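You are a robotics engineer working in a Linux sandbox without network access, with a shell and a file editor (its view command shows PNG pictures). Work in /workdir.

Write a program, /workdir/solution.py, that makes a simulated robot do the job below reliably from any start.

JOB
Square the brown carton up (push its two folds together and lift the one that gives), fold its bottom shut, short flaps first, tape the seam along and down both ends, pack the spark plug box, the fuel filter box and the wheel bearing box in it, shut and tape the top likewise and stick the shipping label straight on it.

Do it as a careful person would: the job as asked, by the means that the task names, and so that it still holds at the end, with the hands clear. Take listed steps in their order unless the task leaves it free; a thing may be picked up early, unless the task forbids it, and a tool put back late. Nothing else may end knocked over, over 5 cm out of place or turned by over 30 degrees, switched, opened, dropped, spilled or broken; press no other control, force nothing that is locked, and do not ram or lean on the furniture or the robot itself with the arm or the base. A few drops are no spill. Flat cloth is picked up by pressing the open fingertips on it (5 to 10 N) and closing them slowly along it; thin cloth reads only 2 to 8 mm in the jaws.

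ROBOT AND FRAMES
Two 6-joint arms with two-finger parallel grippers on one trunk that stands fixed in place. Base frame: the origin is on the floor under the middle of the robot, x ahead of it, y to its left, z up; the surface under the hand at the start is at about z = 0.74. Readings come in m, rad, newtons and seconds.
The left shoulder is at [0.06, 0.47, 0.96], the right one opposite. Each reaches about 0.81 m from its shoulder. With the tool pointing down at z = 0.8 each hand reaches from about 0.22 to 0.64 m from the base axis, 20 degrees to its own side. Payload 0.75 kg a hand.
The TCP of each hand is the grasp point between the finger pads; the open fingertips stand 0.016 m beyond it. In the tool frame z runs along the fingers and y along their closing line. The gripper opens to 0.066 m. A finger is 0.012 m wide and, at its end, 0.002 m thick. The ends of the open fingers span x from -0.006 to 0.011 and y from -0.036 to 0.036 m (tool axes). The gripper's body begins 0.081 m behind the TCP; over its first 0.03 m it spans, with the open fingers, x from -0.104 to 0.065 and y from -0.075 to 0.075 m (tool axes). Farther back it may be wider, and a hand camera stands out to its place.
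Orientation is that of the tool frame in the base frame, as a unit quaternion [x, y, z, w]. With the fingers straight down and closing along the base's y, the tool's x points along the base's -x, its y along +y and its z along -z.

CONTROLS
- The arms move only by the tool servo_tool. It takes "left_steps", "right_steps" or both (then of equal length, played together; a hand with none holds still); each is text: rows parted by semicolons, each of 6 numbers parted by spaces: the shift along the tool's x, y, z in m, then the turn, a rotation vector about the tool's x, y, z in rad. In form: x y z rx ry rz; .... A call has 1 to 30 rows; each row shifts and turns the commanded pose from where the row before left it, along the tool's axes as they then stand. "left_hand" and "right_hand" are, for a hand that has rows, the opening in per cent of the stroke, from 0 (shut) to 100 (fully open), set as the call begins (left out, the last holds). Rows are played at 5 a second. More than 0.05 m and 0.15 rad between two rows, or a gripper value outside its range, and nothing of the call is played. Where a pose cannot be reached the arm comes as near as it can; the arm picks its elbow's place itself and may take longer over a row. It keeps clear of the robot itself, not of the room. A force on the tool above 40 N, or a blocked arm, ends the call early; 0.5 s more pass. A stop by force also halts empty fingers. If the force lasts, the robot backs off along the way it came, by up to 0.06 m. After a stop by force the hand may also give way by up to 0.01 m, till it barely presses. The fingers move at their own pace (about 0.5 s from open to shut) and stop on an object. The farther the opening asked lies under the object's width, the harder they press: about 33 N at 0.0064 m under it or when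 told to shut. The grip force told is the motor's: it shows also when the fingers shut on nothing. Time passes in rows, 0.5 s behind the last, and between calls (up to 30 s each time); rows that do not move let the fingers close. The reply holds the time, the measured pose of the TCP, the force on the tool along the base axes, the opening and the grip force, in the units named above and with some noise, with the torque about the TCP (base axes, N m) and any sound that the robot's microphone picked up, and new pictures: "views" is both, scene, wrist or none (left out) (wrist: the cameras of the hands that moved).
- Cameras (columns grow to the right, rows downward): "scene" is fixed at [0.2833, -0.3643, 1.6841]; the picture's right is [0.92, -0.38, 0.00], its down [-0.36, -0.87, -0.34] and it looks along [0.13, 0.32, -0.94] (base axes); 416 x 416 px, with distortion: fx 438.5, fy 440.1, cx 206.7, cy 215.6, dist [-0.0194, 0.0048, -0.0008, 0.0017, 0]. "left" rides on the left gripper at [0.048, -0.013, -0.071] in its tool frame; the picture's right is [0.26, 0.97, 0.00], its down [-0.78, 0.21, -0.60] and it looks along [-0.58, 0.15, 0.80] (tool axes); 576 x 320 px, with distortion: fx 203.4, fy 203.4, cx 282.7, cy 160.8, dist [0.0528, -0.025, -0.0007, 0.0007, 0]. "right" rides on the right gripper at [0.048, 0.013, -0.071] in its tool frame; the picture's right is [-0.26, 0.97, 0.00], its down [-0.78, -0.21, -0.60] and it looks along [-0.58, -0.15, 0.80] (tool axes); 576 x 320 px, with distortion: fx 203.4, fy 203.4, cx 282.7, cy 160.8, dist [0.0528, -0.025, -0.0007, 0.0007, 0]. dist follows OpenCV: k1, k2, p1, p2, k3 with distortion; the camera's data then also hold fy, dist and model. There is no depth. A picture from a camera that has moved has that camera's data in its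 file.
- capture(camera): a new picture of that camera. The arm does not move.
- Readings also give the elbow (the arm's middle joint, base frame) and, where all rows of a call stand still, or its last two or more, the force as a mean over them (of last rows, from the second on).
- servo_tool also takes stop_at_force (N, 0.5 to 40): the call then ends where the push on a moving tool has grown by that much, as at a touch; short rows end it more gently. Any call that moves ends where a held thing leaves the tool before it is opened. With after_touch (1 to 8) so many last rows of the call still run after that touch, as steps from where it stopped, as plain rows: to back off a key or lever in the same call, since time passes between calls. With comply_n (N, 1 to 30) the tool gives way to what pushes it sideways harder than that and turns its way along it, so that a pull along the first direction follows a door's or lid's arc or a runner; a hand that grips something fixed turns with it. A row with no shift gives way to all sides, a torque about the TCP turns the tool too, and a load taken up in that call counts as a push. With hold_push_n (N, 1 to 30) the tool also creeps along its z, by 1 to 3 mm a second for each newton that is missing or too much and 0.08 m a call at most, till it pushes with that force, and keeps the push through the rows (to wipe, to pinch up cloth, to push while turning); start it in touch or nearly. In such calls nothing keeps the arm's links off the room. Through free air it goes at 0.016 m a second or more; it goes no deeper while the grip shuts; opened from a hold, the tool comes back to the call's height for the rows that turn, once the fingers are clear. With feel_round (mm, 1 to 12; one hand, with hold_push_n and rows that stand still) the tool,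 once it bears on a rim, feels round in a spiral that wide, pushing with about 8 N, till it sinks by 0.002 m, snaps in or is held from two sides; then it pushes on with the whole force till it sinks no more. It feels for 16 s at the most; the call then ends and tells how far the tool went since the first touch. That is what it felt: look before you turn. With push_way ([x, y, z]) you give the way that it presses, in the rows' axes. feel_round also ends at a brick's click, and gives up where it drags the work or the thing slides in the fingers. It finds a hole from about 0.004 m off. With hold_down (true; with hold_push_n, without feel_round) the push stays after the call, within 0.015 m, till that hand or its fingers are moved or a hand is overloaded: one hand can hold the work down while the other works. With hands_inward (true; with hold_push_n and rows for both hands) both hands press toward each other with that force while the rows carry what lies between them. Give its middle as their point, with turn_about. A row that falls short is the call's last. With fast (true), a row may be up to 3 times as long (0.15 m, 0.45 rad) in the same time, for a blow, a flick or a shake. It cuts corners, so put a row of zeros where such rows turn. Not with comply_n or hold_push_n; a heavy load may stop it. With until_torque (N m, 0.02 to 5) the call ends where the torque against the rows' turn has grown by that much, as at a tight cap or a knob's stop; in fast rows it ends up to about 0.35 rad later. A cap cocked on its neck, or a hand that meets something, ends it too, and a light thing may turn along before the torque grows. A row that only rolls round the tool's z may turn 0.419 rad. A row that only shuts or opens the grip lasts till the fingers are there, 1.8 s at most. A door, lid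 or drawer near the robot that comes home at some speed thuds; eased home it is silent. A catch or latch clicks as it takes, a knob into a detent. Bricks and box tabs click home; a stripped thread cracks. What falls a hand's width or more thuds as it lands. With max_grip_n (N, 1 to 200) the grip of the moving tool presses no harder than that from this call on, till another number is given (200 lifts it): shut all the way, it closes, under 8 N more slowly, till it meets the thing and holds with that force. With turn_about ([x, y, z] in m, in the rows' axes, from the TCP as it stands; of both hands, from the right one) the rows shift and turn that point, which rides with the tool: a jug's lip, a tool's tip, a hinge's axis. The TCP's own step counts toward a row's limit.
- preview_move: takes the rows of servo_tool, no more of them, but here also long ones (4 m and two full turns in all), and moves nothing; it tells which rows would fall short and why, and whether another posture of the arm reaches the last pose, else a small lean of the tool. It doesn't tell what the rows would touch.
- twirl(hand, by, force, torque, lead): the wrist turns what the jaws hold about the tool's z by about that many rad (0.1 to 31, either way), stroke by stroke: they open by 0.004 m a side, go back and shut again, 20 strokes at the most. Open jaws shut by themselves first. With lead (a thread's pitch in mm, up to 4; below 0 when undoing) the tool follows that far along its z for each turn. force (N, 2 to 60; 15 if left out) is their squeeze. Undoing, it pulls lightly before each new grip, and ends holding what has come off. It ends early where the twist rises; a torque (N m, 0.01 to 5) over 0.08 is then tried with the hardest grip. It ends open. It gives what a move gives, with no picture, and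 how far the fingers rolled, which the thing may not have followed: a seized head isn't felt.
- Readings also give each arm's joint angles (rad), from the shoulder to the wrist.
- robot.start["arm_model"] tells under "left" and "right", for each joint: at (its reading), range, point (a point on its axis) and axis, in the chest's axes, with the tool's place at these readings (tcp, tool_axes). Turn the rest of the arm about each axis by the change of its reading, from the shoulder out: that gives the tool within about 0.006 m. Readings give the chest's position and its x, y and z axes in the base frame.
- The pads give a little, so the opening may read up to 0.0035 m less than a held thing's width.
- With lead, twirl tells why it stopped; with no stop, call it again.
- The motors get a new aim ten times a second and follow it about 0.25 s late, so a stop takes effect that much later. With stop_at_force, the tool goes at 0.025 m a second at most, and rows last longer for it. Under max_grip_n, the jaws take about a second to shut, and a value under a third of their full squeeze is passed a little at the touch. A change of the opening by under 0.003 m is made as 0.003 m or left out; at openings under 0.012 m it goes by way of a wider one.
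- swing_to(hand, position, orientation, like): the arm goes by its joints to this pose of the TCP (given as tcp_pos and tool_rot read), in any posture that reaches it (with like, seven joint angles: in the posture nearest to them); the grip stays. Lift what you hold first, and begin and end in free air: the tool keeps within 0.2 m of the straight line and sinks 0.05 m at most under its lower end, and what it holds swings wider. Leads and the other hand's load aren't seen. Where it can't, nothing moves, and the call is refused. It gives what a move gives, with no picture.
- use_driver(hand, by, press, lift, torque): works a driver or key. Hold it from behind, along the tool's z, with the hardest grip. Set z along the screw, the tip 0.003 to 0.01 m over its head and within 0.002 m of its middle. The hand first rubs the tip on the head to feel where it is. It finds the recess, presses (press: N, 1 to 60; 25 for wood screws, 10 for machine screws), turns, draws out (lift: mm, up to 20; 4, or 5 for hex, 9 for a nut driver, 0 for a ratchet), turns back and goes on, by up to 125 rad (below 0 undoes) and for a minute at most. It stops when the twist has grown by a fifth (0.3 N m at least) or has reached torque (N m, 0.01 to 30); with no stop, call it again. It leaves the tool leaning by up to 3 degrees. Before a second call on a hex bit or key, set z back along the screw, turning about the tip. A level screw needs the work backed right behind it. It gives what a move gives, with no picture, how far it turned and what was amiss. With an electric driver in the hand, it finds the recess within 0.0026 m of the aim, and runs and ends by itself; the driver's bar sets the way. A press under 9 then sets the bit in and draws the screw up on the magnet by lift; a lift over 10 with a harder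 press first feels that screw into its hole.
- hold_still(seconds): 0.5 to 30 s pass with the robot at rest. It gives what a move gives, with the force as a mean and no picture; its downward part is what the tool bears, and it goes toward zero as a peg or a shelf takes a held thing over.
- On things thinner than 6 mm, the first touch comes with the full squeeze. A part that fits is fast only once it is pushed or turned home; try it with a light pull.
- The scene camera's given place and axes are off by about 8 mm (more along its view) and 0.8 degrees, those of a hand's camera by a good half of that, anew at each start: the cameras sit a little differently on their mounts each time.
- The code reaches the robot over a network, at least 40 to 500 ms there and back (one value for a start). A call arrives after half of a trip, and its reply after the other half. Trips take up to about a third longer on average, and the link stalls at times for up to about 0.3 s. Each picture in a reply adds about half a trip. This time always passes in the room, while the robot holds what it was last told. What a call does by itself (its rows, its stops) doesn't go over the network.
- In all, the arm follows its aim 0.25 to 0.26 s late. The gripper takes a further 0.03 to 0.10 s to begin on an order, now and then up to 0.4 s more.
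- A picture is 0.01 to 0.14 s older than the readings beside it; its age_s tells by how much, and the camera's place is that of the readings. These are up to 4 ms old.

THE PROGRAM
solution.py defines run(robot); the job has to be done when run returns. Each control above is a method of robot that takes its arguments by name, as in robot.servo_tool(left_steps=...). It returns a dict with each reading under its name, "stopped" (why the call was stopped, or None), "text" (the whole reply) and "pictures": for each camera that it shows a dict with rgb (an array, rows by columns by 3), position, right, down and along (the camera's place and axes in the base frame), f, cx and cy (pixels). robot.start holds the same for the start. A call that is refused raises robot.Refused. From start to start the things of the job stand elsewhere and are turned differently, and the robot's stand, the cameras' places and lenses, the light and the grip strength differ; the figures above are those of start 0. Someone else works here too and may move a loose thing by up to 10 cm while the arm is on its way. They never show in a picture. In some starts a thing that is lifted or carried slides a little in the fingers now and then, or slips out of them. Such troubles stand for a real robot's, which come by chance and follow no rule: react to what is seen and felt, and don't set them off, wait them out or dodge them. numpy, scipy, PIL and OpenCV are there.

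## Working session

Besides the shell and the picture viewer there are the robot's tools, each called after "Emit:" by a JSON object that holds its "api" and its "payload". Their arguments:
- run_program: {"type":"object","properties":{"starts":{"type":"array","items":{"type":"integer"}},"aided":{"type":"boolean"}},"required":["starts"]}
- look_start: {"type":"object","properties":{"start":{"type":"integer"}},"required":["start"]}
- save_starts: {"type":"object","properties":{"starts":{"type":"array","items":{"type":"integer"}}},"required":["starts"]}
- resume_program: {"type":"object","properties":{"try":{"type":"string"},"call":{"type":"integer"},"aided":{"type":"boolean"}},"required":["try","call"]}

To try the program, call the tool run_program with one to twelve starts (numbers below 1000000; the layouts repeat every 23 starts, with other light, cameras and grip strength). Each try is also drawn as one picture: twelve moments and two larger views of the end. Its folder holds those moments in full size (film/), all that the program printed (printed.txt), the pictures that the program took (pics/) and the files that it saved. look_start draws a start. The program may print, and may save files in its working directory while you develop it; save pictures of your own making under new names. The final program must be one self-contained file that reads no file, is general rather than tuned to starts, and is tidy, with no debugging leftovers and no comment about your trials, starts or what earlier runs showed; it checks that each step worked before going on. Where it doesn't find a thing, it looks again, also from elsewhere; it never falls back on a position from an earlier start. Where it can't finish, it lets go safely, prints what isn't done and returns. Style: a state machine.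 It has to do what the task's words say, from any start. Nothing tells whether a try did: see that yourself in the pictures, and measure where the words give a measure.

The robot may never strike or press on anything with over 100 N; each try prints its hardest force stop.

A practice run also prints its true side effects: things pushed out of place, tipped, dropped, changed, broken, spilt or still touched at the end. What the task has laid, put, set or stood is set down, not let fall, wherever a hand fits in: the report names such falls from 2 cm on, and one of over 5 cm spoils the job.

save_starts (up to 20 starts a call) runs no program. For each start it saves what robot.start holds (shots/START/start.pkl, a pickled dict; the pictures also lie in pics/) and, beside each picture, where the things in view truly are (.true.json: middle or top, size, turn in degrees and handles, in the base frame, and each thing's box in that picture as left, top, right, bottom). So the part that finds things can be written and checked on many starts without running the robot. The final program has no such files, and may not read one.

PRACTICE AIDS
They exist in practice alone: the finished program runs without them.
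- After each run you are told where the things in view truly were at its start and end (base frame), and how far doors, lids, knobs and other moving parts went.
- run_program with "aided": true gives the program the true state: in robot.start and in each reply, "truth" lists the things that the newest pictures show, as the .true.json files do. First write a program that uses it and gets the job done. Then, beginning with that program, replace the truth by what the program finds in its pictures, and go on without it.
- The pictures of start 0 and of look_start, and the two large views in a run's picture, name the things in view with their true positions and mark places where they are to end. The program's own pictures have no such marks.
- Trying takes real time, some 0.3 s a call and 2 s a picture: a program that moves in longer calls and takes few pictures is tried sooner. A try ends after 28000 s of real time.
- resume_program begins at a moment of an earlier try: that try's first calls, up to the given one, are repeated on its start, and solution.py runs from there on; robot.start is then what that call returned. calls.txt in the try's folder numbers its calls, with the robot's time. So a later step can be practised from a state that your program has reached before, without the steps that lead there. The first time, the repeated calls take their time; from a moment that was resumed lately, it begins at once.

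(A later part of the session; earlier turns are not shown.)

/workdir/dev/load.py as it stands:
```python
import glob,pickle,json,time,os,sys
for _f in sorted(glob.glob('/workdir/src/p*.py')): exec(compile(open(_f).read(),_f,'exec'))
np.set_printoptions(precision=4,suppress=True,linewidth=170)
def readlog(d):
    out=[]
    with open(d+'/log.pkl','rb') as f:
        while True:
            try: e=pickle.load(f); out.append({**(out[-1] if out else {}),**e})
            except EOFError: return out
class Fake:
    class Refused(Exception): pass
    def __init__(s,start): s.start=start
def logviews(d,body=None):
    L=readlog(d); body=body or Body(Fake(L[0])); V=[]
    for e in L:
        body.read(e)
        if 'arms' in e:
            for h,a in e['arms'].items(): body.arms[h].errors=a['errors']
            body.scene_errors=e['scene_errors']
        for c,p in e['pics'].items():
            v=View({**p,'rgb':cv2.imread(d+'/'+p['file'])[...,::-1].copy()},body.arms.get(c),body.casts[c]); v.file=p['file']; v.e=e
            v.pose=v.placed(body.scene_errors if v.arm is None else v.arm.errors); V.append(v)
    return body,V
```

```bash
cd /workdir; cat src/p7_carton.py
```

```text
# ---------------------------------------------------------------- squaring, turning and folding the carton

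LANE = flat(0.43, 0.025, 0, TABLE)                # where the carton is opened and tumbled
WORK = {"bottom": flat(0.40, 0.02, 30 * DEG, TABLE), "top": flat(0.42, -0.025, 43 * DEG, TABLE)}
STANDING_SPREAD = (0.02, 0.02, 0, 0, 0, 0.1, 0.02, 0.2, 0.2, 0.2, 0.2)
LYING_SPREAD = (0.02, 0.02, 0.003, 0.08, 0, 0.1, 0.08)

# Stations of forks_on_folds. The tube is opened well past square, as it springs back, and then rolled onto an end wall.
OPENING = np.array([(8, 0, -0.035, 12, 2, 21, 0), (14, 0, -0.035, 13, 3, 16, 0), (22, 0, -0.035, 15, 4, 10, 0),
                    (30, 0, -0.035, 17, 6, 7, 0), (45, 4, -0.044, 22, 8, 4, 0), (60, 11, -0.052, 27, 8, 3, 0),
                    (90, 22, -0.09, 36, 8, 3, 0), (115, 35, -0.11, 44, 12, 3, 0), (130, 41, -0.12, 50, 16, 3, 0),
                    (140, 45, -0.13, 54, 20, 3, 0), (134, 55, -0.1, 48, 24, 4, 0.004),
                    (124, 63, -0.06, 42, 28, 4, 0.006), (112, 70, -0.015, 36, 33, 3, 0.008),
                    (100, 78, 0.03, 30, 38, 2, 0.008), (88, 85, 0.068, 28, 42, 1, 0.008)])
FORK_TRIES = ((12, 1, 22), (9, 6, 25), (15, 6, 25))   # tilts of the left and right fingers, and push
SQUEEZE, LIFT = 14.0, 0.015
SPLAY = {"bottom": (45, 22), "top": (115, 63)}    # how far the long flaps are bent outward, and where they stay


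class Folder(Cell):
    """The states that work on the carton itself. Each returns the name of the next."""

    blank = carton = spares_board = None
    end = "bottom"
    attempt = 0                                   # how often the present state has failed

    def fork_room(self, place):
        """How much room the hands have at the folds of a flat carton that lies at the place."""
        gaps = []
        for arm, tilt, spared in zip(self.both, FORK_TRIES[0], (None, self.spares_board)):
            poses = [fork(arm.side, place, arm.side * 0.19, 0, tilt)[0], forks_on_folds(arm.side, place, *OPENING[4])[0]]
            if min(arm.room(pose, 1) for pose in poses) < 0.15:
                return -1.0
            solids = self.obstacles(self.blank, self.table, spared)
            gaps += [self.clearance(arm, [arm.ik(pose, 1) for pose in poses], solids, STROKE).min()]
        return min(gaps)

    def best_place(self):
        """The place near by that leaves most room at the folds, and that the flat carton can be slid to."""
        now, outline = self.blank.pose, lattice((-0.126, -0.185, 0.003), (0.126, 0.185, 0.003))
        solids = self.obstacles(self.blank, self.table)

        def gaps(place):
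            return np.array([solid.distance((place @ outline) * (1, 1, 0) + solid.frame.p[2] * Z).min() for solid in solids])

        def worth(place):
            shift, swing = now.gap(place)
            return min(self.fork_room(place), 0.012) - 0.03 * shift - 0.004 * swing - 0.02 * abs(place.p[0] - 0.45)

        allowed = np.minimum(gaps(now) - 0.001, 0.003)
        places = [flat(x, y, yaw * DEG, TABLE) for x in (0.42, 0.45, 0.48)
                  for y in now.p[1] + np.arange(-0.06, 0.061, 0.006) for yaw in range(-20, 21, 5)]
        for place in sorted(places, key=worth, reverse=True):
            if all((gaps(now.toward(place, t)) > allowed).all() for t in (0.25, 0.5, 0.75, 1)):
                return place
        return now

    def make_room(self):
        """Slides the flat carton along the table if the fingers cannot get behind both of its folds."""
        blank, hands = self.blank, self.both
        if self.fork_room(blank.pose) > 0.003:
            return "square"
        self.approach(blank, lambda: {arm: dragging(arm.side, blank.pose, 0.05)[0] for arm in hands}, 1,
                      left_hand=100, right_hand=100)
        start, goal = blank.pose, self.best_place()
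        self.follow(hands, dragging, [(start, 0.01)], speed=0.08)
        self.follow(hands, dragging, [(start,)], speed=0.02)
        self.press({arm: -9 * Z for arm in hands})
        beyond = start.toward(goal, 1.2)
        self.press({arm: dragging(arm.side, start, 0, 9, beyond)[1] for arm in hands}, 2)
        self.follow(hands, dragging, [(start.toward(goal, t), 0, 9, beyond) for t in (0.25, 0.5, 0.75, 1)], speed=0.02, spin=0.2)
        self.expect(hands, 0.02, "the flat carton does not slide")
        self.press({arm: 0 * Z for arm in hands})
        self.follow(hands, dragging, [(goal, 0.05)], speed=0.08)
        blank.pose = goal
        self.find(blank, hands)
        return "make_room"

    def square(self):
        """Pushes the two folds together, lifts the right one, and leaves the opened tube on an end wall."""
        blank, hands = self.blank, self.both
        left_tilt, right_tilt, push = FORK_TRIES[self.attempt % len(FORK_TRIES)]

        def beside(side, out, left_up, right_up, force=0.0, down=0.0):
            if side > 0:
                return fork(1, blank.pose, out, left_up, left_tilt, force, down)
            return fork(-1, blank.pose, -out, right_up, right_tilt, force)

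        self.approach(blank, lambda: {arm: beside(arm.side, 0.193, 0.05, 0.05)[0] for arm in hands}, 1,
                      left_hand=100, right_hand=100)
        if self.fork_room(blank.pose) < 0:
            return "make_room"
        tips = beside(-1, 0.191, 0, 0.002)[0] @ finger_points(STROKE)
        low = 0.002 if self.spares_board.solids[0].distance(tips).min() > 0.002 else 0.007
        self.follow(hands, beside, [(0.193, 0.016, 0.016)], speed=0.08)
        self.settle(*hands)
        self.follow(hands, beside, [(0.191, 0, low)], speed=0.03)
        self.press({self.left: -7 * Z}, 3)
        self.follow(hands, beside, [(0.1835, -0.0015, low, 0, 4)], speed=0.02)
        self.press({arm: beside(arm.side, 0.1835, 0, low, push, 9)[1] for arm in hands})
        self.expect(hands, 0.009, "the fingers slid over a fold of the flat carton")
        self.follow(hands, beside, [(0.1835, -0.0015, 0.016, push, 9)], speed=0.01)
        self.expect(hands, 0.009, "the fold was not lifted")
        start, stations = blank.pose, np.column_stack([OPENING, np.interp(range(len(OPENING)), (4, 8), (0, 1))])
        for first, last in ((0, 3), (3, 5), (5, 9), (9, 14)):
            fine = np.vstack([np.linspace(stations[i], stations[i + 1], 3, endpoint=False) for i in range(first, last)]
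                             + [stations[last]])
            self.follow(hands, forks_on_folds, [(start.toward(LANE, s[-1]), *s[:-1]) for s in fine],
                        speed=0.04 if last < 6 else 0.06)
            self.expect(hands, 0.012, "the carton did not open between the hands")
        self.move({self.left: [self.left.target.shifted(d) for d in (0.03 * Y, vec(0, 0.09, 0.03))],
                   self.right: [self.right.target.shifted(d) for d in (vec(0, -0.02, 0.01), vec(0, -0.06, 0.15))]}, speed=0.08)
        self.carton = make_tube(LANE @ Pose((OPENING[-1, 2] - 0.01) * Y))
        self.carton.spread = LYING_SPREAD
        self.things[self.things.index(blank)] = self.carton
        self.find(self.carton, hands)
        return "stand_up"

    def footing(self):
        """Where the carton is on the table; for a lying one that leans, where it will be once it is squared."""
        K = self.carton.pose
        middle = K.p - 0.75 * END * K.R[2, 0] * K.R[:, 0]
        return flat(*middle[:2], math.atan2(-K.R[0, 1], K.R[1, 1]), TABLE)

    def carry(self, pitch, stops, lean):
        """Takes the carton between the hands as it lies at the pitch, and tips and turns it through the stops.

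        Each stop is a place and a pitch. The lean turns the fingers about the line between the hands.
        """
        carton, hands = self.carton, self.both
        above = 0.032 * (self.end == "top")
        wide = 0.025 + END * abs(math.sin(carton.shape[0])) * (pitch != 0)

        def holding(side, place, pitch, lift=0.0, force=0.0, out=0.0):
            return palm(side, carton.stood(place, pitch).shifted(lift * Z) @ Pose(above * Z), lean, force, out)

        self.approach(carton, lambda: {arm: holding(arm.side, self.footing(), pitch, out=wide + 0.01)[0] for arm in hands},
                      -1, left_hand=100, right_hand=0)
        start = (self.footing(), pitch)
        carton.shape[0] = 0
        self.follow(hands, holding, [start], speed=0.03)
        self.press({arm: holding(arm.side, *start, 0, SQUEEZE)[1] for arm in hands})
        self.expect(hands, 0.012, "the carton is not between the hands")
        self.follow(hands, holding, [(*start, LIFT, SQUEEZE)], speed=0.04)
        for (a, first), (b, last) in zip([start, *stops], stops):
            self.follow(hands, holding, [(a.toward(b, t), first + t * (last - first), LIFT, SQUEEZE)
                                         for t in np.linspace(0.1, 1, 10)], speed=0.08, spin=0.4)
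            carton.pose = carton.stood(b, last)
            self.expect(hands, 0.012, "the carton slipped from between the hands")
        self.follow(hands, holding, [(*stops[-1], -0.001, SQUEEZE)], speed=0.02)
        self.press({arm: 0 * Z for arm in hands})
        self.follow(hands, holding, [(*stops[-1], 0, 0, 0.03)], speed=0.03)

    def stand_up(self):
        """Stands the lying carton up, with the end that points toward the robot on top."""
        self.carry(-90, [(LANE, -10), (WORK[self.end], 0)], 15)
        self.carton.spread = STANDING_SPREAD
        self.find(self.carton, self.both)
        return "place"

    def place(self):
        """Sets the standing carton right if it is not square or not where the arms can work on it."""
        shift, swing = self.footing().gap(WORK[self.end])
        if shift < 0.012 and swing < 4 * DEG and abs(self.carton.shape[0]) < 3 * DEG:
            return "splay"
        self.carry(0, [(WORK[self.end], 0)], 0)
        self.find(self.carton, self.both)
        return "place"

    def lay_down(self):
        """Tips the carton, whose bottom is taped, away from the robot, so that its top points toward it."""
        carton = self.carton
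        self.carry(0, [(LANE, 10), (LANE, 90)], -15)
        carton.pose, carton.spread = carton.stood(LANE, 90) @ Pose(R=ry(math.pi)), LYING_SPREAD
        carton.shape = np.r_[np.zeros(5), np.full(4, 90 * DEG)]
        self.end = "top"
        self.find(carton, self.both)
        return "stand_up"

    def flaps(self, *which):
        return self.carton.shape[list(which)] / DEG

    def bend(self, grip, stations, speed=0.04, within=0.011):
        """Leads both hands along the arcs of two flaps."""
        self.follow(self.both, grip, [(self.carton.pose, *np.atleast_1d(station)) for station in stations], speed=speed)
        self.expect(self.both, within, "a flap does not give")

    def rise(self, height):
        self.move({arm: arm.target.shifted(height * Z) for arm in self.both})

    def splay(self):
        """Bends the long flaps outward, so that the hands have room over the opening."""
        carton, hands = self.carton, self.both
        self.approach(carton, lambda: {arm: splaying(arm.side, carton.pose, -3)[0].shifted(0.045 * Z) for arm in hands}, 1,
                      left_hand=0, right_hand=0)
        self.bend(splaying, [(-3, 0)], 0.06)
        self.settle(*hands)
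        most, rest = SPLAY[self.end]
        self.bend(splaying, np.arange(5, most + 1, 10))
        self.pause(2)
        self.bend(splaying, [(angle, 0) for angle in np.linspace(most - 20, 0.5 * rest - 8, 4)], 0.06)
        self.rise(0.06)
        carton.shape[[LEFT, RIGHT]] = -rest * DEG
        self.find(carton, hands)
        if self.flaps(LEFT, RIGHT).max() > 12 - rest:
            raise Trouble("the long flaps did not stay open")
        return "fold_short" if self.end == "bottom" else "pack"

    def fold_short(self):
        """Folds both short flaps deep into the carton, so that they spring back no farther than level."""
        carton, hands = self.carton, self.both
        self.approach(carton, lambda: {arm: folding_short(arm.side, carton.pose, -10)[0].shifted(0.045 * Z) for arm in hands},
                      1, left_hand=0, right_hand=0)
        self.bend(folding_short, [(-10, 0)], 0.08)
        self.settle(*hands)
        for angles in ((0, 15, 30, 45, 60), (75, 90, 105), (120, 135, 146, 156)):
            self.bend(folding_short, angles)
        self.pause(2.5)
        self.bend(folding_short, [(angle, 0) for angle in (120, 90, 55)], 0.05)
        self.rise(0.04)
        carton.shape[[NEAR, FAR]] = 88 * DEG
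        self.find(carton, hands)
        if self.flaps(NEAR, FAR).min() < 76:
            raise Trouble("the short flaps did not stay down")
        return "fold_long"

    def fold_long(self):
        """Folds the long flaps over the short ones and leaves the right hand on both."""
        carton, (left, right) = self.carton, self.both
        first = self.flaps(LEFT, RIGHT).min()
        self.approach(carton, lambda: {arm: folding_long(arm.side, carton.pose, first, 0, 0.02)[0].shifted(0.06 * Z)
                                       for arm in self.both}, 1, left_hand=0, right_hand=0)
        self.bend(folding_long, [(first, 0, 0.02)], 0.1)
        self.settle(left, right)
        self.bend(folding_long, [(first, 0.3), *np.linspace(first + 8, 90, 13)], within=0.012)
        K = carton.pose
        carton.shape[1:5] = 90 * DEG
        self.move({right: straddling(K, -0.015, 0.008)}, speed=0.005, right_hand=100)
        self.move({right: [straddling(K, -0.003, 0.008), straddling(K)]}, speed=0.02)
        self.press({right: -18 * Z, left: 0 * Z})
        self.move({left: left.target.back(0.1).shifted(0.05 * Z)}, left_hand=100)
        self.expect([right], 0.009, "the long flaps are not down")
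        self.find(carton, [left])
        if self.flaps(LEFT, RIGHT).min() < 80:
            raise Trouble("a long flap got away from the fingers")
        return "fetch_gun"
```

```bash
cd /workdir; cat src/p8_job.py src/p9_machine.py dev/devjob.py
```

```text
# ---------------------------------------------------------------- taping

GUN_VIA = gun_over(flat(0.52, 0.34, 20 * DEG), 0, 0.92, -35)   # where the gun hangs between its board and the carton
WALL, TOP, LEG = END + SHEET + ROLLER, LID + ROLLER, 0.01      # the roller's middle on an end, on top, at the tape's ends


class Taper(Folder):
    """The states that use the tape gun. The right hand holds the long flaps down meanwhile."""

    gun = gun_place = None

    def fetch_gun(self):
        """Takes the gun by its handle and rolls it up on the rim of its roll, where the fingers can bear it."""
        gun, left = self.gun, self.left
        self.find(gun, [left], swing=math.pi)
        self.approach(gun, lambda: {left: grasping(gun.pose).back(0.07)}, -1, left_hand=70)
        self.move({left: grasping(gun.pose)}, speed=0.05)
        self.settle(left)
        self.grip(left, 0)
        self.pause(0.5)
        if not 0.016 < left.width < 0.028:
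            raise Trouble("the handle of the tape gun is not in the fingers")
        self.gun_place = gun.pose
        self.move({left: [rolled(gun.pose, angle, -0.003 * cos(angle)) @ GUN_GRIP for angle in range(15, 86, 10)]},
                  speed=0.06, spin=0.4, push={left: 1.5 * Z})
        self.take(left, gun, about(0.01 * Z, ry(-4 * DEG)) @ GUN_GRIP.inv())
        left.load, left.probe = (GUN_MASS, gun.hold @ GUN_CENTRE), gun.hold.p
        self.move({left: rolled(gun.pose, 85, 0.1) @ gun.hold.inv()}, speed=0.06, push={left: 0 * Z})
        return "tape"

    def roll(self, *stations, speed=0.035):
        """Leads the roller through stations: place along the seam, height, lean, and push forward and upward."""
        self.follow([self.left], lambda _, *station: taping(self.gun.hold, self.carton.pose, *station), stations,
                    speed=speed, spin=0.35)
        self.expect([self.left], 0.016, "the roller has left its way")

    def tape(self):
        """Lays one strip up the near end, along the seam and down the far end, and cuts it."""
        K, left, right = self.carton.pose, self.left, self.right
        way = (GUN_VIA, gun_over(flat(0.36, 0.2, 25 * DEG), 0, K.p[2] + 0.14, -35), gun_over(K, -0.14, 0.12, -38))
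        self.move({left: [pose @ self.gun.hold.inv() for pose in way]})
        self.gauge(left, (0.006, 0.002, 0.004, 0.02, 0.1, 0.02))
        left.probe = self.gun.hold.p
        self.roll((-WALL - 0.012, LEG, -40), speed=0.06)
        self.settle(left)
        self.heard = []
        self.roll((-WALL, LEG, -40), speed=0.015)
        for push in (5, 7, 9):
            self.roll(*[(-WALL, LEG, -40, push)] * 3)
            if "rip" in self.heard:
                break
        else:
            raise Trouble("the tape did not stick to the near end")
        self.roll((-WALL, LEG + 0.005, -40, push, 1), (-WALL, 0.05, -40, push, 1))
        self.roll((-WALL, 0.062, -38, 2, 1), (-0.123, 0.074, -30, 0.5, 1), (-0.102, 0.072, -12, 1.5, 0), speed=0.025)
        self.roll((-0.102, TOP, -8, 1.5, -1), (-0.1, TOP, -8, 1.5, -5), (-0.097, TOP, -8, 1.5, -10), speed=0.01)
        self.roll((-0.085, TOP, -8, 1, -10))
        self.press({right: 0 * Z})
        self.move({right: [right.target.back(0.05).shifted(0.02 * Z), holding_side(K).back(0.04)]})
        self.move({right: holding_side(K)}, speed=0.04)
        self.press({right: -20 * Z})
        self.roll((0, TOP, -8, 1, -10), (0.06, TOP, 0, 1, -9), (0.104, TOP, 20, 1, -6))
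        self.roll((0.125, 0.064, 25, 1, 0), (0.1335, 0.052, 35, 0, -1), (0.1335, 0.044, 55, 0, -1), (0.13, 0.038, 72, 0, -0.5),
                  (WALL, 0.038, 72), (WALL, 0.038, 72, -7.5, 0), speed=0.02)
        self.roll((WALL, 0.033, 72, -7.5, -1), (WALL, LEG, 72, -7.5, -1), speed=0.02)
        for lean in range(50, 13, -6):
            self.roll((WALL, LEG, lean, -3, -0.5))
            if "snap" in self.heard:
                break
        self.roll((WALL + 0.025, LEG + 0.003, lean + 5))
        self.roll((0.17, 0.09, 35), speed=0.1)
        return "return_gun"

    def return_gun(self):
        """Lays the gun down where it lay, and takes the right hand off the carton."""
        gun, left, right = self.gun, self.left, self.right
        tool = gun.hold.inv()
        self.move({left: [pose @ tool for pose in (GUN_VIA, rolled(self.gun_place, 85, 0.1), rolled(self.gun_place, 85, 0.015))]})
        self.settle(left)
        self.move({left: rolled(self.gun_place, 85) @ tool}, speed=0.03)
        left.load = (0.4 * GUN_MASS, left.load[1])
        self.move({left: [rolled(self.gun_place, angle) @ tool for angle in (75, 60, 45, 30, 20, 10)]}, speed=0.06, spin=0.4)
        self.leave(left, self.gun_place)
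        self.grip(left, 0.046)
        self.move({left: left.target.back(0.1)}, speed=0.08)
        self.press({right: 0 * Z})
        self.move({right: right.target.back(0.04).shifted(0.03 * Z)})
        return "check_seam"

    def check_seam(self):
        self.find(self.carton, self.both)
        if self.flaps(LEFT, RIGHT).min() < 80:
            raise Trouble("the tape does not hold the flaps")
        return "lay_down" if self.end == "bottom" else "fetch_label"


# ---------------------------------------------------------------- packing and labelling

FLOOR = -0.0448
# Size and colours of each box; its place in the carton; the lean of the fingers, and how far along the box they grip.
SPARES = {"spark plug box": ((0.088, 0.026, 0.026), (RED, WHITE, UNCLEAR), (0.024, 0.014), 10, -0.01),
          "fuel filter box": ((0.07, 0.036, 0.034), (GREEN, WHITE, UNCLEAR, MAT), (0.02, -0.026), 10, -0.004),
          "wheel bearing box": ((0.048, 0.048, 0.024), (BLUE, WHITE, UNCLEAR), (-0.046, 0), 0, 0.008)}
LABEL_Y = -0.03


class Job(Taper):
    """The state machine."""

    label = None

    def take_stock(self):
        """Calibrates the arms and cameras, and finds everything on the table."""
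        (blank, gun_board, spares), views, _ = survey(self)
        self.blank, self.gun, self.label = make_flat_carton(blank.place), make_gun(), make_label()
        self.boxes = [make_box(name, *spare[:2]) for name, spare in SPARES.items()]
        leaflet = make_leaflet()
        boards = [block("board", flat(*slab.place, TABLE), (*slab.size, 0.006)) for slab in (gun_board, spares)]
        self.spares_board = boards[1]
        self.things += [*boards, self.blank, block("tub", flat(0.7, -0.62, 0, TABLE), (0.5, 0.4, 0.11))]
        wanted = [(leaflet, (0.68, 0), 0.12, 0.1), (self.gun, gun_board.place, 0.2, math.pi)]
        wanted += [(thing, spares.place, 0.2, math.pi / 2) for thing in (self.label, *self.boxes)]
        for thing, near, reach, swing in wanted:
            thing.pose.p[:2] = near[:2]
            showing = [view for view in views if view.shows(view.project(thing.pose.p + 0.03 * Z))[0]]
            if not self.spot(thing, showing, reach, swing):
                self.find(thing, [self.left if near[1] > 0 else self.right], reach, swing)
            self.things.append(thing)
        label = self.label
        if (label.pose.p[:2] - spares.place[:2]) @ label.pose.R[:2, 0] < 0:
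            label.pose = label.pose @ Pose(R=rz(math.pi))
        self.feeder = block("feeder", label.pose @ Pose((0.026, 0, -0.0755)), (0.118, 0.12, 0.075))
        self.things.append(self.feeder)
        return "make_room"

    def best_pinch(self, box):
        """The tool's pose in the frame of a box that leaves the hand most room to pick it up."""
        (length, width, height), _, _, lean, along = SPARES[box.name]
        right, solids = self.right, self.obstacles(box, self.table)

        def worth(pinch):
            poses = [(box.pose @ pinch).shifted(up * Z) for up in (0, 0.03, 0.07)]
            room = min(right.room(pose, 1) for pose in poses)
            if room < 0.1:
                return -1.0
            postures = [right.ik(pose, 1) for pose in poses]
            gap = min(self.clearance(right, postures, solids, width + 0.02).min(), 0.012)
            return gap + 0.004 * min(room, 0.4) - 0.001 * abs(postures[0][5])

        headings = range(0, 360, 90 if length == width else 180)
        return max((pinching(Pose(), height, heading, lean, along) for heading in headings), key=worth)

    def pack(self):
        """Sets the next box down on the carton's floor."""
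        if not self.boxes:
            return "fold_short"
        box, right, carton = self.boxes[0], self.right, self.carton
        (_, width, height), _, (x, y), lean, along = SPARES[box.name]
        self.find(box, [right], swing=math.pi / 2)
        self.approach(box, lambda: {right: (box.pose @ self.best_pinch(box)).shifted(0.045 * Z)}, 1,
                      right_hand=min(100, 100 * (width + 0.02) / STROKE))
        pinch = self.best_pinch(box)
        self.move({right: box.pose @ pinch}, speed=0.05)
        self.settle(right)
        self.grip(right, 0, 12)
        self.pause(0.7)
        if abs(right.width - width) > 0.006:
            raise Trouble(f"the {box.name} is not in the fingers")
        self.take(right, box, pinching(Pose(), height, 0, lean, along).inv())
        self.move({right: right.target.shifted(0.04 * Z)}, speed=0.05)
        spot = carton.pose @ Pose((x, y, FLOOR + height / 2 + 0.002))
        over = carton.pose @ Pose((x / 2 - 0.02, y / 2 - 0.01, 0.11 + height / 2))
        tool = box.hold.inv()
        self.travel({right: right.posture(over @ tool, 1)})
        self.anchor(right)
        self.move({right: [spot.shifted(up * Z) @ tool for up in (0.09, 0.02)]}, speed=0.07)
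        self.settle(right)
        self.move({right: spot @ tool}, speed=0.03)
        self.leave(right, spot)
        self.grip(right, right.width + 0.009, 12)
        self.move({right: [spot.shifted(0.09 * Z) @ tool, over @ tool]}, speed=0.08)
        self.boxes.pop(0)
        return "pack"

    def fetch_label(self):
        """Nips the end of the label that stands out from the feeder, and peels it off."""
        label, right = self.label, self.right
        self.find(label, [right])
        self.approach(label, lambda: {right: nipping(label.pose, -0.085, 0.004)}, -1, right_hand=40, max_grip_n=200)
        F = label.pose
        self.move({right: [nipping(F, -0.07, 0), nipping(F, -0.043, 0)]}, speed=0.04)
        self.settle(right, within=0.001)
        self.grip(right, 0)
        self.pause(0.7)
        self.move({right: [nipping(F, x, z) for x, z in ((-0.052, 0.008), (-0.08, 0.025), (-0.13, 0.06), (-0.16, 0.1))]},
                  speed=0.03)
        self.things.remove(label)
        return "stick_label"

    def stick_label(self):
        """Lowers the label onto the top, free end first, and dabs it down with the left hand."""
        K, left, right = self.carton.pose, self.left, self.right

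        def dab(x, y, up=0.0):
            return K @ resting(vec(x, LABEL_Y + y, LID + 0.0005 + up), slant(-90, 35))

        self.move({right: [nipping(K, -0.09, LID + 0.12, LABEL_Y - 0.05), nipping(K, -0.024, LID + 0.07, LABEL_Y)]})
        self.settle(right)
        self.move({right: [nipping(K, x, LID + z, LABEL_Y)
                           for x, z in ((-0.024, 0.054), (-0.033, 0.04), (-0.039, 0.025), (-0.042, 0.01))]}, speed=0.025)
        self.travel({left: left.posture(dab(0.02, 0, 0.05), 1)}, left_hand=55)
        self.anchor(left)
        self.move({left: dab(0.02, 0, 0.012)})
        self.move({left: dab(0.02, 0)}, speed=0.02)
        self.press({left: -8 * Z})
        self.grip(right, 0.008)
        self.move({right: nipping(K, -0.062, LID + 0.008, LABEL_Y)}, speed=0.02)
        self.move({right: nipping(K, -0.1, LID + 0.04, LABEL_Y)}, speed=0.04)
        self.travel({right: REST})
        for x, y in ((-0.03, 0), (-0.03, 0.024), (-0.03, -0.024), (0.03, -0.024), (0.03, 0.024)):
            self.press({left: 0 * Z}, 2)
            self.move({left: [left.target.shifted(0.015 * Z), dab(x, y, 0.015)]}, speed=0.06)
            self.move({left: dab(x, y)}, speed=0.025)
            self.press({left: -8 * Z})
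        self.press({left: 0 * Z}, 2)
        self.move({left: left.target.shifted(0.05 * Z)})
        self.label.pose = K @ Pose((0, LABEL_Y, LID + 0.0005))
        self.find(self.label, self.both)
        return "finish"

    def finish(self):
        self.travel({arm: REST for arm in self.both})


# ---------------------------------------------------------------- the machine

class Machine(Job):
    """Runs the states, and decides where to go on when one of them fails."""

    TRIES = 3

    def __init__(self, robot):
        super().__init__(robot)
        self.state = "take_stock"
        self.failures = Counter()

    def step(self):
        self.attempt = self.failures[self.state, self.end]
        try:
            self.state = getattr(self, self.state)()
        except Trouble as trouble:
            self.recover(trouble)

    def recover(self, trouble):
        self.state = None

    def work(self):
        while self.state:
            self.step()


def run(robot):
    Machine(robot).work()
"""Dev(Machine): logs, checkpoints per state (ck_<n>_<state>.pkl), resumes by clock+joints."""
from harness import *
import load
def mm(v): return np.round(np.asarray(v)*1000).astype(int).tolist()
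def dg(v): return np.round(np.asarray(v)/DEG).astype(int).tolist()
def true_carton(T):
    g=lambda n:T.get(('brown carton '+n).strip())
    W={n:vec(*g(n)['centre']) for n in ('','back wall','left wall','right wall') if g(n)}
    fl=' '.join('%s%s%.0f'%(w[2][0].upper(),w[3][0],t['now']) for n,t in sorted(T.items()) for w in [n.split()] if n.endswith('flap') and abs(t['now'])>3)
    if len(W)<3: return 'walls %d %s'%(len(W),fl)
    for a,b,c,d in (('','back wall','left wall','right wall'),('left wall','right wall','','back wall')):
        for a,b in ((a,b),(b,a)):
            if a not in W: W[a]=W[c]+W[d]-W[b]
    c=np.mean(list(W.values()),0); x=W['left wall']-W['right wall']; y=W['']-W['back wall']
    s=math.asin(np.clip(unit(x)@unit(y),-1,1))/DEG
    if abs(unit(x)[2])>0.03 or abs(unit(y)[2])>0.03: fl+=' rise%.0f/%.0f'%(math.asin(unit(x)[2])/DEG,math.asin(unit(y)[2])/DEG)
    if abs(unit(x)[2])<0.5: h=wrap(math.atan2(x[1],x[0]),math.pi)/DEG
    else: h=wrap(math.atan2(y[1],y[0])-math.pi/2,math.pi)/DEG
    return 'TRUE %s h%.1f s%.1f %s'%(mm(c),h,s,fl)
class Dev(Machine):
    STOP=None; RECOVER=False; QUIET=False
    def fit(s,thing,views):
        before=thing.pose; got=[]; real=load.refine
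        def spy(*a,**k): r=real(*a,**k); got.append(r); got.append((thing.pose,thing.shape)); return r
        load.refine=spy
        try: ok=super().fit(thing,views)
        finally: load.refine=real
        if s.state!='take_stock' or not ok:
            (sh,n),(P,S)=got[:2]; d,a=before.gap(P); T=s.robot.fresh; t=''
            if thing.name=='carton': t='%s %s'%(dg(S[:5]),true_carton(T))
            else:
                nm={'flat carton':'brown carton','tape gun':'red tape gun','label':'shipping label'}.get(thing.name,thing.name)
                tt=[v for k,v in T.items() if k.endswith(nm)]
                if tt: t='TRUE %s y%.0f'%(mm(tt[0]['centre']),tt[0]['yaw'])
            say(' %d fit %s %s v%d %.2f/%d d%.0f,%.1f %s h%.1f %s'%(s.robot.n,thing.name[:6],'ok' if ok else 'NO',len(views),sh,n,d*1000,a/DEG,mm(P.p),math.atan2(-P.R[0,1],P.R[1,1])/DEG,t))
        return ok
    def expect(s,arms,within,trouble):
        if 'held up' not in trouble or max(a.miss for a in arms)>0.006:
            say(' %d exp %s: %s'%(s.robot.n,trouble[:22],' '.join('%s%s F%s'%(a.name[0],mm(a.pose.p-a.target.p),np.round(a.force).astype(int).tolist()) for a in arms)))
        super().expect(arms,within,trouble)
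    def gauge(s,arm,spread):
        before=arm.held.hold; super().gauge(arm,spread); G=arm.pose@before; t=s.robot.fresh.get('red tape gun')
        say(' %d gauge'%s.robot.n,gun_off(G,arm.held.pose),'TRUE',gun_off(G,true_gun(t,G)) if t and arm.held is s.gun else '')
    def roll(s,*st,**k):
        super().roll(*st,**k); t=s.robot.fresh.get('red tape gun'); K=s.carton.pose; G=s.left.pose@s.gun.hold
        if t: G=true_gun(t,G)
        k=K.inv()@G; say(' %d roll'%s.robot.n,[round(float(x),3) for x in st[-1]],'T' if t else 'm',mm(k.p),'lean %.0f ax %s'%(math.atan2(-k.R[0,0],-k.R[2,0])/DEG,dg(k.R[[0,2],2])),'r',mm(s.right.pose.p-s.right.target.p))
    TRACE={}
    def errs(s): return ' '.join('%s%s F%s'%(a.name[0],mm(a.pose.p-a.target.p),np.round(a.force).astype(int).tolist()) for a in s.both)
    def follow(s,arms,grip,stations,**o):
        k,cams=s.TRACE.get(grip.__name__,(0,()))
        if not k: return super().follow(arms,grip,stations,**o)
        for i in range(0,len(stations),k):
            super().follow(arms,grip,stations[i:i+k],**o); e=s.errs()
            for c in cams: s.look(c)
            say(' %d tr'%s.robot.n,[round(float(x),3) for x in stations[i:i+k][-1] if np.isscalar(x)][:3],e,true_carton(s.robot.fresh))
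    def checkpoint(s,name=None):
        if 'clock' not in s.robot.last: s.pause(0.5)
        px=s.robot; s.robot=None; e=px.last
        key=(round(e['clock'],2),tuple(np.round(s.left.q,3)),tuple(np.round(s.right.q,3)))
        fn='ck_%03d_%s.pkl'%(px.n,name or s.state); cls=s.__class__; s.__class__=Dev; pickle.dump((s,px.n),open(fn,'wb')); s.robot=px; s.__class__=cls
        with open('ck_index.txt','a') as f: f.write(json.dumps([key[0],key[1]+key[2],fn,px.n])+'\n')
    def step(s):
        if s.STOP and s.STOP(s): say('STOP before',s.state,s.end,'call',s.robot.n,'t%.0f'%s.robot.clock); s.state=None; return
        if s.robot.n: s.checkpoint()
        say('== %s %s call %d t%.0f'%(s.state,s.end,s.robot.n,s.robot.clock))
        super().step()
    def recover(s,trouble):
        say('TROUBLE',s.state,s.end,'call',s.robot.n,trouble,[l.strip().split('/')[-1] for l in traceback.format_exc().splitlines() if '/src/p' in l][1:4])
        if not s.RECOVER:
            for c in ('scene','left','right'): s.look(c)
            say(true_carton(s.robot.fresh)); s.state=None; return
        super().recover(trouble)
def start(robot,cls=Dev):
    e=robot.start
    if e['clock']<0.5:
        px=Proxy(robot); j=cls(px); px.body=j; return j
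    best=None
    for d,line in [(f.split('/')[-2],l) for f in sorted(glob.glob('/workdir/runs/*/ck_index.txt')) for l in open(f)]:
        t,q,fn,n=json.loads(line)
        qq=np.r_[np.delete(e['left_joint angles'],2),np.delete(e['right_joint angles'],2)] if 'left_joint angles' in e else np.array(q)
        miss=abs(t-e['clock'])+100*abs(qq-q).max()
        if best is None or miss<=best[0]: best=(miss,d,fn)
    j,n=pickle.load(open('/workdir/runs/%s/%s'%best[1:],'rb')); j.__class__=cls
    px=Proxy(robot,n); j.robot=px; px.body=j; j.read(e); say('RESUMED',best); return j
def go(robot,stop=None,recover=False,cls=Dev):
    try:
        j=start(robot,cls); cls.STOP=staticmethod(stop) if stop else None; cls.RECOVER=recover
        j.work(); say('END t%.0f wall %.0f calls %d'%(j.robot.clock,time.time()-j.robot.t0,j.robot.n))
    except Exception: say(traceback.format_exc()[-1200:])
def true_gun(t,G):
    from scipy.optimize import least_squares
    def f(x):
        P=G@nudge(x)
        return np.r_[(P@vec(-0.141,0.05,0)-t['centre'])/0.0005,(P@vec(-0.234,0.033,0)-t['handles'][0])/0.0005,(math.acos(P.R[2,2])/DEG-t['tilt'])/0.4,wrap(P.yaw-t['yaw']*DEG)/DEG/0.4*np.hypot(*P.R[:2,0]),x[3:]/0.1]
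    return G@nudge(least_squares(f,np.zeros(6)).x)
def gun_off(G,P):
    D=G.inv()@P; return '%s %s'%(mm(D.p),np.round(rotvec(D.R)/DEG,1).tolist())
```

```bash
cd /workdir; cat src/p2_survey.py | head -240; cat dev/harness.py dev/load.py dev/lg.sh dev/f1.py
```

```text
# ---------------------------------------------------------------- survey

def balance(views):
    """Sets the colour cast of one camera by the green of the table."""
    tints = []
    for view in views:
        uv = view.project(lattice((0.3, -0.5, TABLE), (0.66, 0.5, TABLE), 0.01))
        tints += [pick(view.tints, uv[None])[0][view.shows(uv)]]
    tints = np.vstack(tints)
    tints = tints[(tints[:, 0] > 4.1) & (tints[:, 1] < -0.02)]
    green = np.median(tints[tints[:, 1] < np.percentile(tints[:, 1], 70)], axis=0)
    views[0].cast += np.clip(green - (4.75, -0.16, 0.07), (-0.5, -0.1, -0.12), (0.5, 0.1, 0.12))


def ridge_points(image, least):
    """Sub-pixel places where the image rises most steeply, and the way it rises there."""
    gx, gy = (cv2.GaussianBlur(cv2.Sobel(image, cv2.CV_32F, i, 1 - i) / 8, (0, 0), 0.7) for i in (1, 0))
    slope = np.hypot(gx, gy)
    v, u = np.nonzero(slope > max(least, np.percentile(slope, 85)))
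    uv, peak = np.column_stack([u, v]).astype(float), slope[v, u]
    way = np.column_stack([gx[v, u], gy[v, u]]) / peak[:, None]
    before, after = pick(slope, np.stack([uv - way, uv + way], 1)).T
    keep = (peak > before) & (peak >= after)
    uv += way * (0.5 * (before - after) / np.minimum(before - 2 * peak + after, -1e-9))[:, None]
    return uv[keep], way[keep]


def tan_edges(view):
    """Rays to the border between card or wood and the table, and its inward normals."""
    r, g, _ = np.moveaxis(view.smooth, 2, 0)
    uv, way = ridge_points((r - g) / cv2.GaussianBlur(r + g, (0, 0), 3), 0.015)
    beside = uv[:, None] + way[:, None] * vec(3, 4, -3, -4)[:, None]
    keep = (pick(view.colours, beside, cv2.INTER_NEAREST) == (TAN, TAN, MAT, MAT)).all(1)
    if not keep.any():
        return np.zeros((0, 3)), np.zeros((0, 2))
    return view.sights(uv[keep][::3]), way[keep][::3]


class Slab:
    """A flat tan thing on the table: the flat carton or a board.

    Each stretch of its outline is given as: outward normal, from and to along the side, and the
    distance out and height of its upper and of its lower edge.
    """

    def __init__(self, size, stretches, near, reach, yaws):
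        self.size, self.near, self.reach, self.yaws = size, near, reach, yaws
        self.normals = np.array([s[0] for s in stretches])
        self.figures = np.array([s[1:] for s in stretches])
        self.place = None

    def sides(self, place, eye):
        """Both ends and the outward normal of each stretch, as seen from the eye."""
        frame = flat(*place, TABLE)
        eye = frame.inv() @ eye
        first, last, out1, z1, out2, z2 = self.figures.T
        out = self.normals @ eye
        upper = (out1 - out) / (eye[2] - z1) > (out2 - out) / (eye[2] - z2)
        middle = self.normals * np.where(upper, out1, out2)[:, None] + np.where(upper, z1, z2)[:, None] * Z
        along = abs(self.normals[:, [1, 0, 2]])
        return (frame @ (middle + along * first[:, None]), frame @ (middle + along * last[:, None]),
                self.normals @ frame.R.T)


def board(size, near):
    a, b = size[0] / 2, size[1] / 2
    stretches = [(n, -along, along, out, 0.006, out, 0.0005) for n, out, along in
                 ((X, a, b), (-X, a, b), (Y, b, a), (-Y, b, a))]
    return Slab(size, stretches, near, 0.16, (-90, 90))


def flat_carton():
    stretches = [(Y, -0.045, 0.045, 0.185, 0.006, 0.185, 0.0005), (-Y, -0.045, 0.045, 0.185, 0.012, 0.185, 0.005)]
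    for n in (X, -X):
        flap = sorted(n[0] * vec(0.055, 0.12))
        stretches += [(n, 0.04, 0.18, 0.1225, 0.009, 0.1258, 0.002), (n, -0.03, 0.03, 0.1258, 0.012, 0.1258, 0.0005),
                      (n, -0.18, -0.04, 0.1258, 0.012, 0.1225, 0.003),
                      (Y, *flap, 0.182, 0.006, 0.182, 0.0005), (-Y, *flap, 0.182, 0.012, 0.182, 0.005)]
    return Slab((0.252, 0.366), stretches, (0.45, 0.02), 0.16, (-45, 46))


class Plan:
    """A level grid of points over the table."""

    def __init__(self, low, high, step):
        self.step = step
        self.xs, self.ys = (np.arange(a, b, step) for a, b in zip(low, high))
        self.x, self.y = np.meshgrid(self.xs, self.ys, indexing="ij")

    def warp(self, view, image, z):
        points = np.stack([self.x, self.y, np.full_like(self.x, z)], -1)
        return pick(image.astype(np.float32), view.project(points).reshape(*self.x.shape, 2))

    def box_kernel(self, size, yaw, rim):
        """Masks of a turned rectangle and of a rim round it."""
        n = int((math.hypot(*size) / 2 + rim) / self.step) + 1
        x, y = np.meshgrid(*[np.arange(-n, n + 1) * self.step] * 2, indexing="ij")
        c, s = math.cos(yaw), math.sin(yaw)
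        out = np.maximum(abs(c * x + s * y) - size[0] / 2, abs(c * y - s * x) - size[1] / 2)
        return (out <= 0).astype(np.float32), ((out > 0) & (out < rim)).astype(np.float32), out

    def best(self, score, allowed):
        i = np.unravel_index(np.argmax(np.where(allowed, score, -np.inf)), score.shape)
        return score[i], self.x[i], self.y[i]


def correlate(image, kernel):
    return cv2.filter2D(image, -1, kernel, borderType=cv2.BORDER_CONSTANT)


def guess_slabs(views, slabs):
    """Rough places of the slabs, from a plan of tan and table votes."""
    plan = Plan((0.1, -0.7), (0.9, 0.7), 0.005)
    tan = sum(plan.warp(v, v.colours == TAN, BOARD_TOP) for v in views)
    table = sum(plan.warp(v, v.colours == MAT, BOARD_TOP) for v in views)
    bare, wood = table / (tan + table + 0.5), tan / (tan + table + 0.5)
    for slab in slabs:
        allowed = np.hypot(plan.x - slab.near[0], plan.y - slab.near[1]) < slab.reach
        found = []
        for yaw in np.arange(*slab.yaws, 3) * DEG:
            inside, rim, out = plan.box_kernel(slab.size, yaw, 0.02)
            border = inside * (out > -0.02)
            score = (correlate(bare, rim / rim.sum() - inside / inside.sum() - border / border.sum())
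                     + correlate(wood, border / border.sum()))
            found.append((*plan.best(score, allowed), yaw))
        score, *slab.place = max(found)
        if score < 0.5:
            raise Trouble("the flat carton and the two boards were not all seen")
        local = flat(*slab.place).inv() @ np.stack([plan.x, plan.y, 0 * plan.x], -1)
        taken = (abs(local[..., :2]) < vec(*slab.size) / 2).all(-1)
        bare[taken], wood[taken] = 0.5, 0.0


def outlines(slabs, places, eye):
    return [np.vstack(part) for part in zip(*(s.sides(p, eye) for s, p in zip(slabs, places)))]


def side_planes(start, end, eye):
    normals = np.cross(start - eye, end - eye)
    return normals / np.linalg.norm(normals, axis=1, keepdims=True)


def match_sides(pose, rays, inward, sides, gate):
    """For each edge ray the side that it belongs to, or -1."""
    start, end, outward = sides
    planes = side_planes(start, end, pose.p)
    planes *= -np.sign((planes * outward).sum(1))[:, None]
    rays = rays @ pose.R.T
    hits = pose.p + rays * ((BOARD_TOP - pose.p[2]) / np.minimum(rays[:, 2:], -1e-3))
    along = ((hits[:, None] - start) * (end - start)).sum(2) / ((end - start) ** 2).sum(1)
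    facing = (planes @ pose.R)[:, :2]
    facing /= np.linalg.norm(facing, axis=1, keepdims=True)
    miss = abs(rays @ planes.T)
    miss[(abs(along - 0.5) > 0.5 + 0.3 * gate / np.linalg.norm(end - start, axis=1))
         | (inward @ facing.T < 0.9)] = np.inf
    return np.where(miss.min(1) < gate, miss.argmin(1), -1)


def calibrate(body, views, slabs):
    """Fits the errors of both arms and all cameras, and the slabs' places, to the edges in the views."""
    arm_spread = np.r_[0.02, 0.01, 0.012, 0.05, 0.04, 0.025, [0.005] * 3, 0.006, 0.01, 0.002, [0.005] * 3, [0.006] * 3]
    spread = np.r_[arm_spread, arm_spread, 0.005, 0.005, 0.012, [0.009] * 3, [1.0] * 3 * len(slabs)]
    spans = {body.left: slice(0, 18), body.right: slice(18, 36), None: slice(36, 42)}
    prior = np.r_[np.zeros(42), np.ravel([s.place for s in slabs])]
    edges = [tan_edges(v) for v in views]

    def misses(x, view, rays, which):
        pose = view.placed(x[spans[view.arm]])
        start, end, _ = outlines(slabs, x[42:].reshape(-1, 3), view.told.p)
        return ((rays @ pose.R.T) * side_planes(start, end, pose.p)[which]).sum(1) * view.focal[0]

    x = prior.copy()
    for gate in (30, 24, 18, 13, 9, 6, 4, 3, 2.5, 2.5):
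        H, g = np.diag(spread ** -2), (x - prior) / spread ** 2
        shares = []
        for view, (rays, inward) in zip(views, edges):
            view.pose = view.placed(x[spans[view.arm]])
            sides = outlines(slabs, x[42:].reshape(-1, 3), view.pose.p)
            which = match_sides(view.pose, rays, inward, sides, gate / view.focal[0])
            shares.append(((which >= 0).sum(), len(which)))
            rays, which = rays[which >= 0], which[which >= 0]
            r = misses(x, view, rays, which)
            columns = np.r_[np.arange(42)[spans[view.arm]], 42:len(x)]
            J = np.column_stack([misses(x + 1e-5 * np.eye(len(x))[c], view, rays, which) - r for c in columns]) / 1e-5
            weight = 0.15 / (1 + (3 * r / gate) ** 2) / (gate / 2.5) ** 2
            H[np.ix_(columns, columns)] += J.T @ (J * weight[:, None])
            g[columns] += J.T @ (weight * r)
        x -= np.linalg.solve(H, g)
    for arm in body.arms.values():
        arm.errors = x[spans[arm]].copy()
    body.scene_errors = x[36:42].copy()
    for view in views:
        view.pose = view.placed(x[spans[view.arm]])
    for slab, place in zip(slabs, x[42:].reshape(-1, 3)):
        slab.place = place
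    return np.array(shares)


def make_slabs():
    return [flat_carton(), board((0.35, 0.16), (0.48, 0.35)), board((0.35, 0.22), (0.45, -0.32))]


REST = vec(-0.25, -0.55, 2.1, 0.0, 1.45, -0.25)
SURVEY = np.array([[-0.1, -0.62, 2.72, 0.88, 0.62, -2.67], [0.47, 0.66, 1.12, -0.36, 1.72, -2.66],
                   [0.8, 0.15, 1.86, -0.09, 1.02, -2.01], [1.45, -0.12, 2.28, -1.48, 1.39, -1.31],
                   [0.53, 0.13, 2.0, -0.58, 0.57, -0.91], [0.7, -0.14, 2.55, 1.94, 0.48, -0.6],
                   [0.56, 0.3, 1.58, 0.39, 1.71, -0.1], [0.95, -0.11, 2.12, 0.13, 0.63, 0.89],
                   [0.18, 0.18, 1.89, 1.17, 1.17, 1.93], [0.54, 0.56, 1.17, 0.04, 1.48, 2.02]])


def survey(body):
    """Looks at the table from many sides, calibrates, and returns the slabs and the views."""
    arms = (body.left, body.right)
    for arm in arms:
        body.swing(arm, REST)
    views = [body.look("scene")]
    for q in SURVEY:
        body.sweep({arm: q for arm in arms})
        body.pause(0.5)
        views += [body.look(arm.name) for arm in arms]
    body.sweep({arm: REST for arm in arms})
    for arm in (None, *arms):
        balance([view for view in views if view.arm is arm])
    slabs = make_slabs()
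    for _ in range(2):
        guess_slabs(views, slabs)
        shares = calibrate(body, views, slabs)
    return slabs, views, shares
from load import *
import traceback
class Proxy:
    def __init__(s,robot,n=0):
        s._r=robot; s.start=robot.start; s.Refused=robot.Refused; s.n=n; s.truth={}; s.t0=time.time(); s.clock=0; s.body=None; s.take(robot.start,'start',{})
    def take(s,r,name,kw):
        s.fresh={t['name']:t for t in r.get('truth') or []}; s.truth.update(s.fresh); s.clock=r.get('clock',s.clock); s.last=r
        e={k:v for k,v in r.items() if k!='pictures'}; e.update(call=name,kw=kw,n=s.n,wall=time.time()-s.t0,pics={})
        if s.body: e['arms']={h:dict(goal=a.goal.copy(),errors=a.errors.copy(),sent=a.sent.p.copy(),sentR=a.sent.R.copy(),push=a.push.copy()) for h,a in s.body.arms.items()}; e['scene_errors']=s.body.scene_errors
        for c,p in (r.get('pictures') or {}).items():
            e['pics'][c]={k:v for k,v in p.items() if k!='rgb'}; fn='p%04d_%s.png'%(s.n,c); e['pics'][c]['file']=fn
            cv2.imwrite(fn,p['rgb'][...,::-1])
        with open('log.pkl','ab') as f: pickle.dump(e,f)
        for line in r.get('text','').split('\n'):
            if not line.startswith(('clock','left','right','chest','pictures','truth','taken')) and line.strip(): say('  #%d %s'%(s.n,line[:200]))
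        return r
    def __getattr__(s,name):
        def f(**kw):
            r=getattr(s._r,name)(**kw); s.n+=1; return s.take(r,name,kw)
        return f
_log=[]
def say(*a):
    if not _log: _log.append(open('log.txt','w'))
    print(*a,file=_log[0],flush=True)
class NS: pass
def begin(robot,ck=None):
    if ck is None:
        px=Proxy(robot); body=Body(px); st=NS()
    else:
        body,st,n=pickle.load(open('/workdir/runs/'+ck+'.pkl','rb')); px=Proxy(robot,n); body.robot=px; body.read(robot.start)
    px.body=body; return body,st
def mark(body,st,name):
    px=body.robot; body.robot=None
    pickle.dump((body,st,px.n),open(name+'.pkl','wb')); body.robot=px; say('MARK',name,'call',px.n,'t',px.clock,'wall %.0f'%(time.time()-px.t0))
def rep(body,tag=''):
    px=body.robot; out=[]
    for a in body.arms.values():
        out.append('%s e%s F%s w%.0f'%(a.name[0],np.round((a.pose.p-a.target.p)*1000).astype(int).tolist(),np.round(a.force).astype(int).tolist(),a.width*1000))
    T=px.fresh; c=''
    for n,t in sorted(T.items()):
        if 'now' in t: w=n.split(); c+=' %s%s:%.0f'%(w[2][0].upper(),w[3][0],t['now'])
    if 'brown carton' in T: t=T['brown carton']; c+=' C%s y%.0f t%s'%(t['centre'],t['yaw'],t['tilt'])
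    say('%d %s'%(px.n,tag),*out,'|',c)
def snap(body,tag='',*cams):
    V=[body.look(c) for c in cams or ['scene']]; rep(body,tag); return V
def guarded(f):
    def run(robot):
        try: f(robot)
        except Exception: say(traceback.format_exc()[-900:])
    return run
def peek(b,arm,eye,tgt,low=0.80,keep=None,pitch=-0.3,go=True):
    """put the arm's camera at eye, looking at tgt (a little above the fingers)"""
    if not hasattr(arm,'seat'): arm.seat=b.look(arm.name).seat
    pts=np.vstack([HAND_BODY,finger_points(arm.width)]); best=[]
    for roll in np.arange(0,360,15)*DEG:
        T=Pose(eye,aim(vec(*tgt)-vec(*eye),vec(1,0.01,0.013))@rz(roll)@rx(pitch))@arm.seat.inv(); P=T@pts
        if P[:,2].min()>low and arm.room(T)>0.1 and (keep is None or keep(P)): best.append((abs(arm.ik(T)-arm.goal).max(),roll,T))
    if not best: say('no peek',eye); return None
    T=min(best,key=lambda x:x[0])[2]
    if go: b.sweep({arm:arm.ik(T)}); b.call('hold_still',seconds=0.5); return b.look(arm.name)
    return T
def cpose(b):
    """true pose of the carton from its walls: x from right wall to left wall, z along the tube (toward the top flaps)"""
    T=b.robot.fresh; g=lambda n:T.get('brown carton '+n)
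    return {n:vec(*t['centre']) for n in ('left wall','right wall','back wall') for t in [g(n)] if t},{n:vec(*t['axis']) for n in ('left wall','right wall','back wall') for t in [g(n)] if t}
import glob,pickle,json,time,os,sys
for _f in sorted(glob.glob('/workdir/src/p*.py')): exec(compile(open(_f).read(),_f,'exec'))
np.set_printoptions(precision=4,suppress=True,linewidth=170)
def readlog(d):
    out=[]
    with open(d+'/log.pkl','rb') as f:
        while True:
            try: e=pickle.load(f); out.append({**(out[-1] if out else {}),**e})
            except EOFError: return out
class Fake:
    class Refused(Exception): pass
    def __init__(s,start): s.start=start
def logviews(d,body=None):
    L=readlog(d); body=body or Body(Fake(L[0])); V=[]
    for e in L:
        body.read(e)
        if 'arms' in e:
            for h,a in e['arms'].items(): body.arms[h].errors=a['errors']
            body.scene_errors=e['scene_errors']
        for c,p in e['pics'].items():
            v=View({**p,'rgb':cv2.imread(d+'/'+p['file'])[...,::-1].copy()},body.arms.get(c),body.casts[c]); v.file=p['file']; v.e=e
            v.pose=v.placed(body.scene_errors if v.arm is None else v.arm.errors); V.append(v)
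    return body,V
#!/bin/bash
# dev/lg.sh RUN [grep pattern] [tail n]: logs of all starts of a run (default newest)
r=${1:-$(ls -d /workdir/runs/* | tail -1 | xargs basename | cut -d_ -f1)}
for d in $(ls -d /workdir/runs/${r}* | sort -V); do echo "--- $(basename $d)"; grep -E "${2:-.}" $d/log.txt | tail -${3:-1000} | cut -c1-${W:-200} | sed -E 's/, /,/g'; done
from devjob import *
class E(Dev):
    def expect(s,arms,within,trouble):
        if 'roller' in trouble: Machine.expect(arms,within,trouble)
        else: super().expect(arms,within,trouble)
    def check_seam(s):
        r=super().check_seam(); K=s.carton.pose
        s.look_at(K@vec(-0.11,0,0.03),(-0.1,0.1,0.16),[s.left]); s.look_at(K@vec(0.11,0,0.03),(0.1,0.1,0.14),[s.left]); return r
def run(robot): go(robot, lambda s: s.state=='lay_down',cls=E)
```

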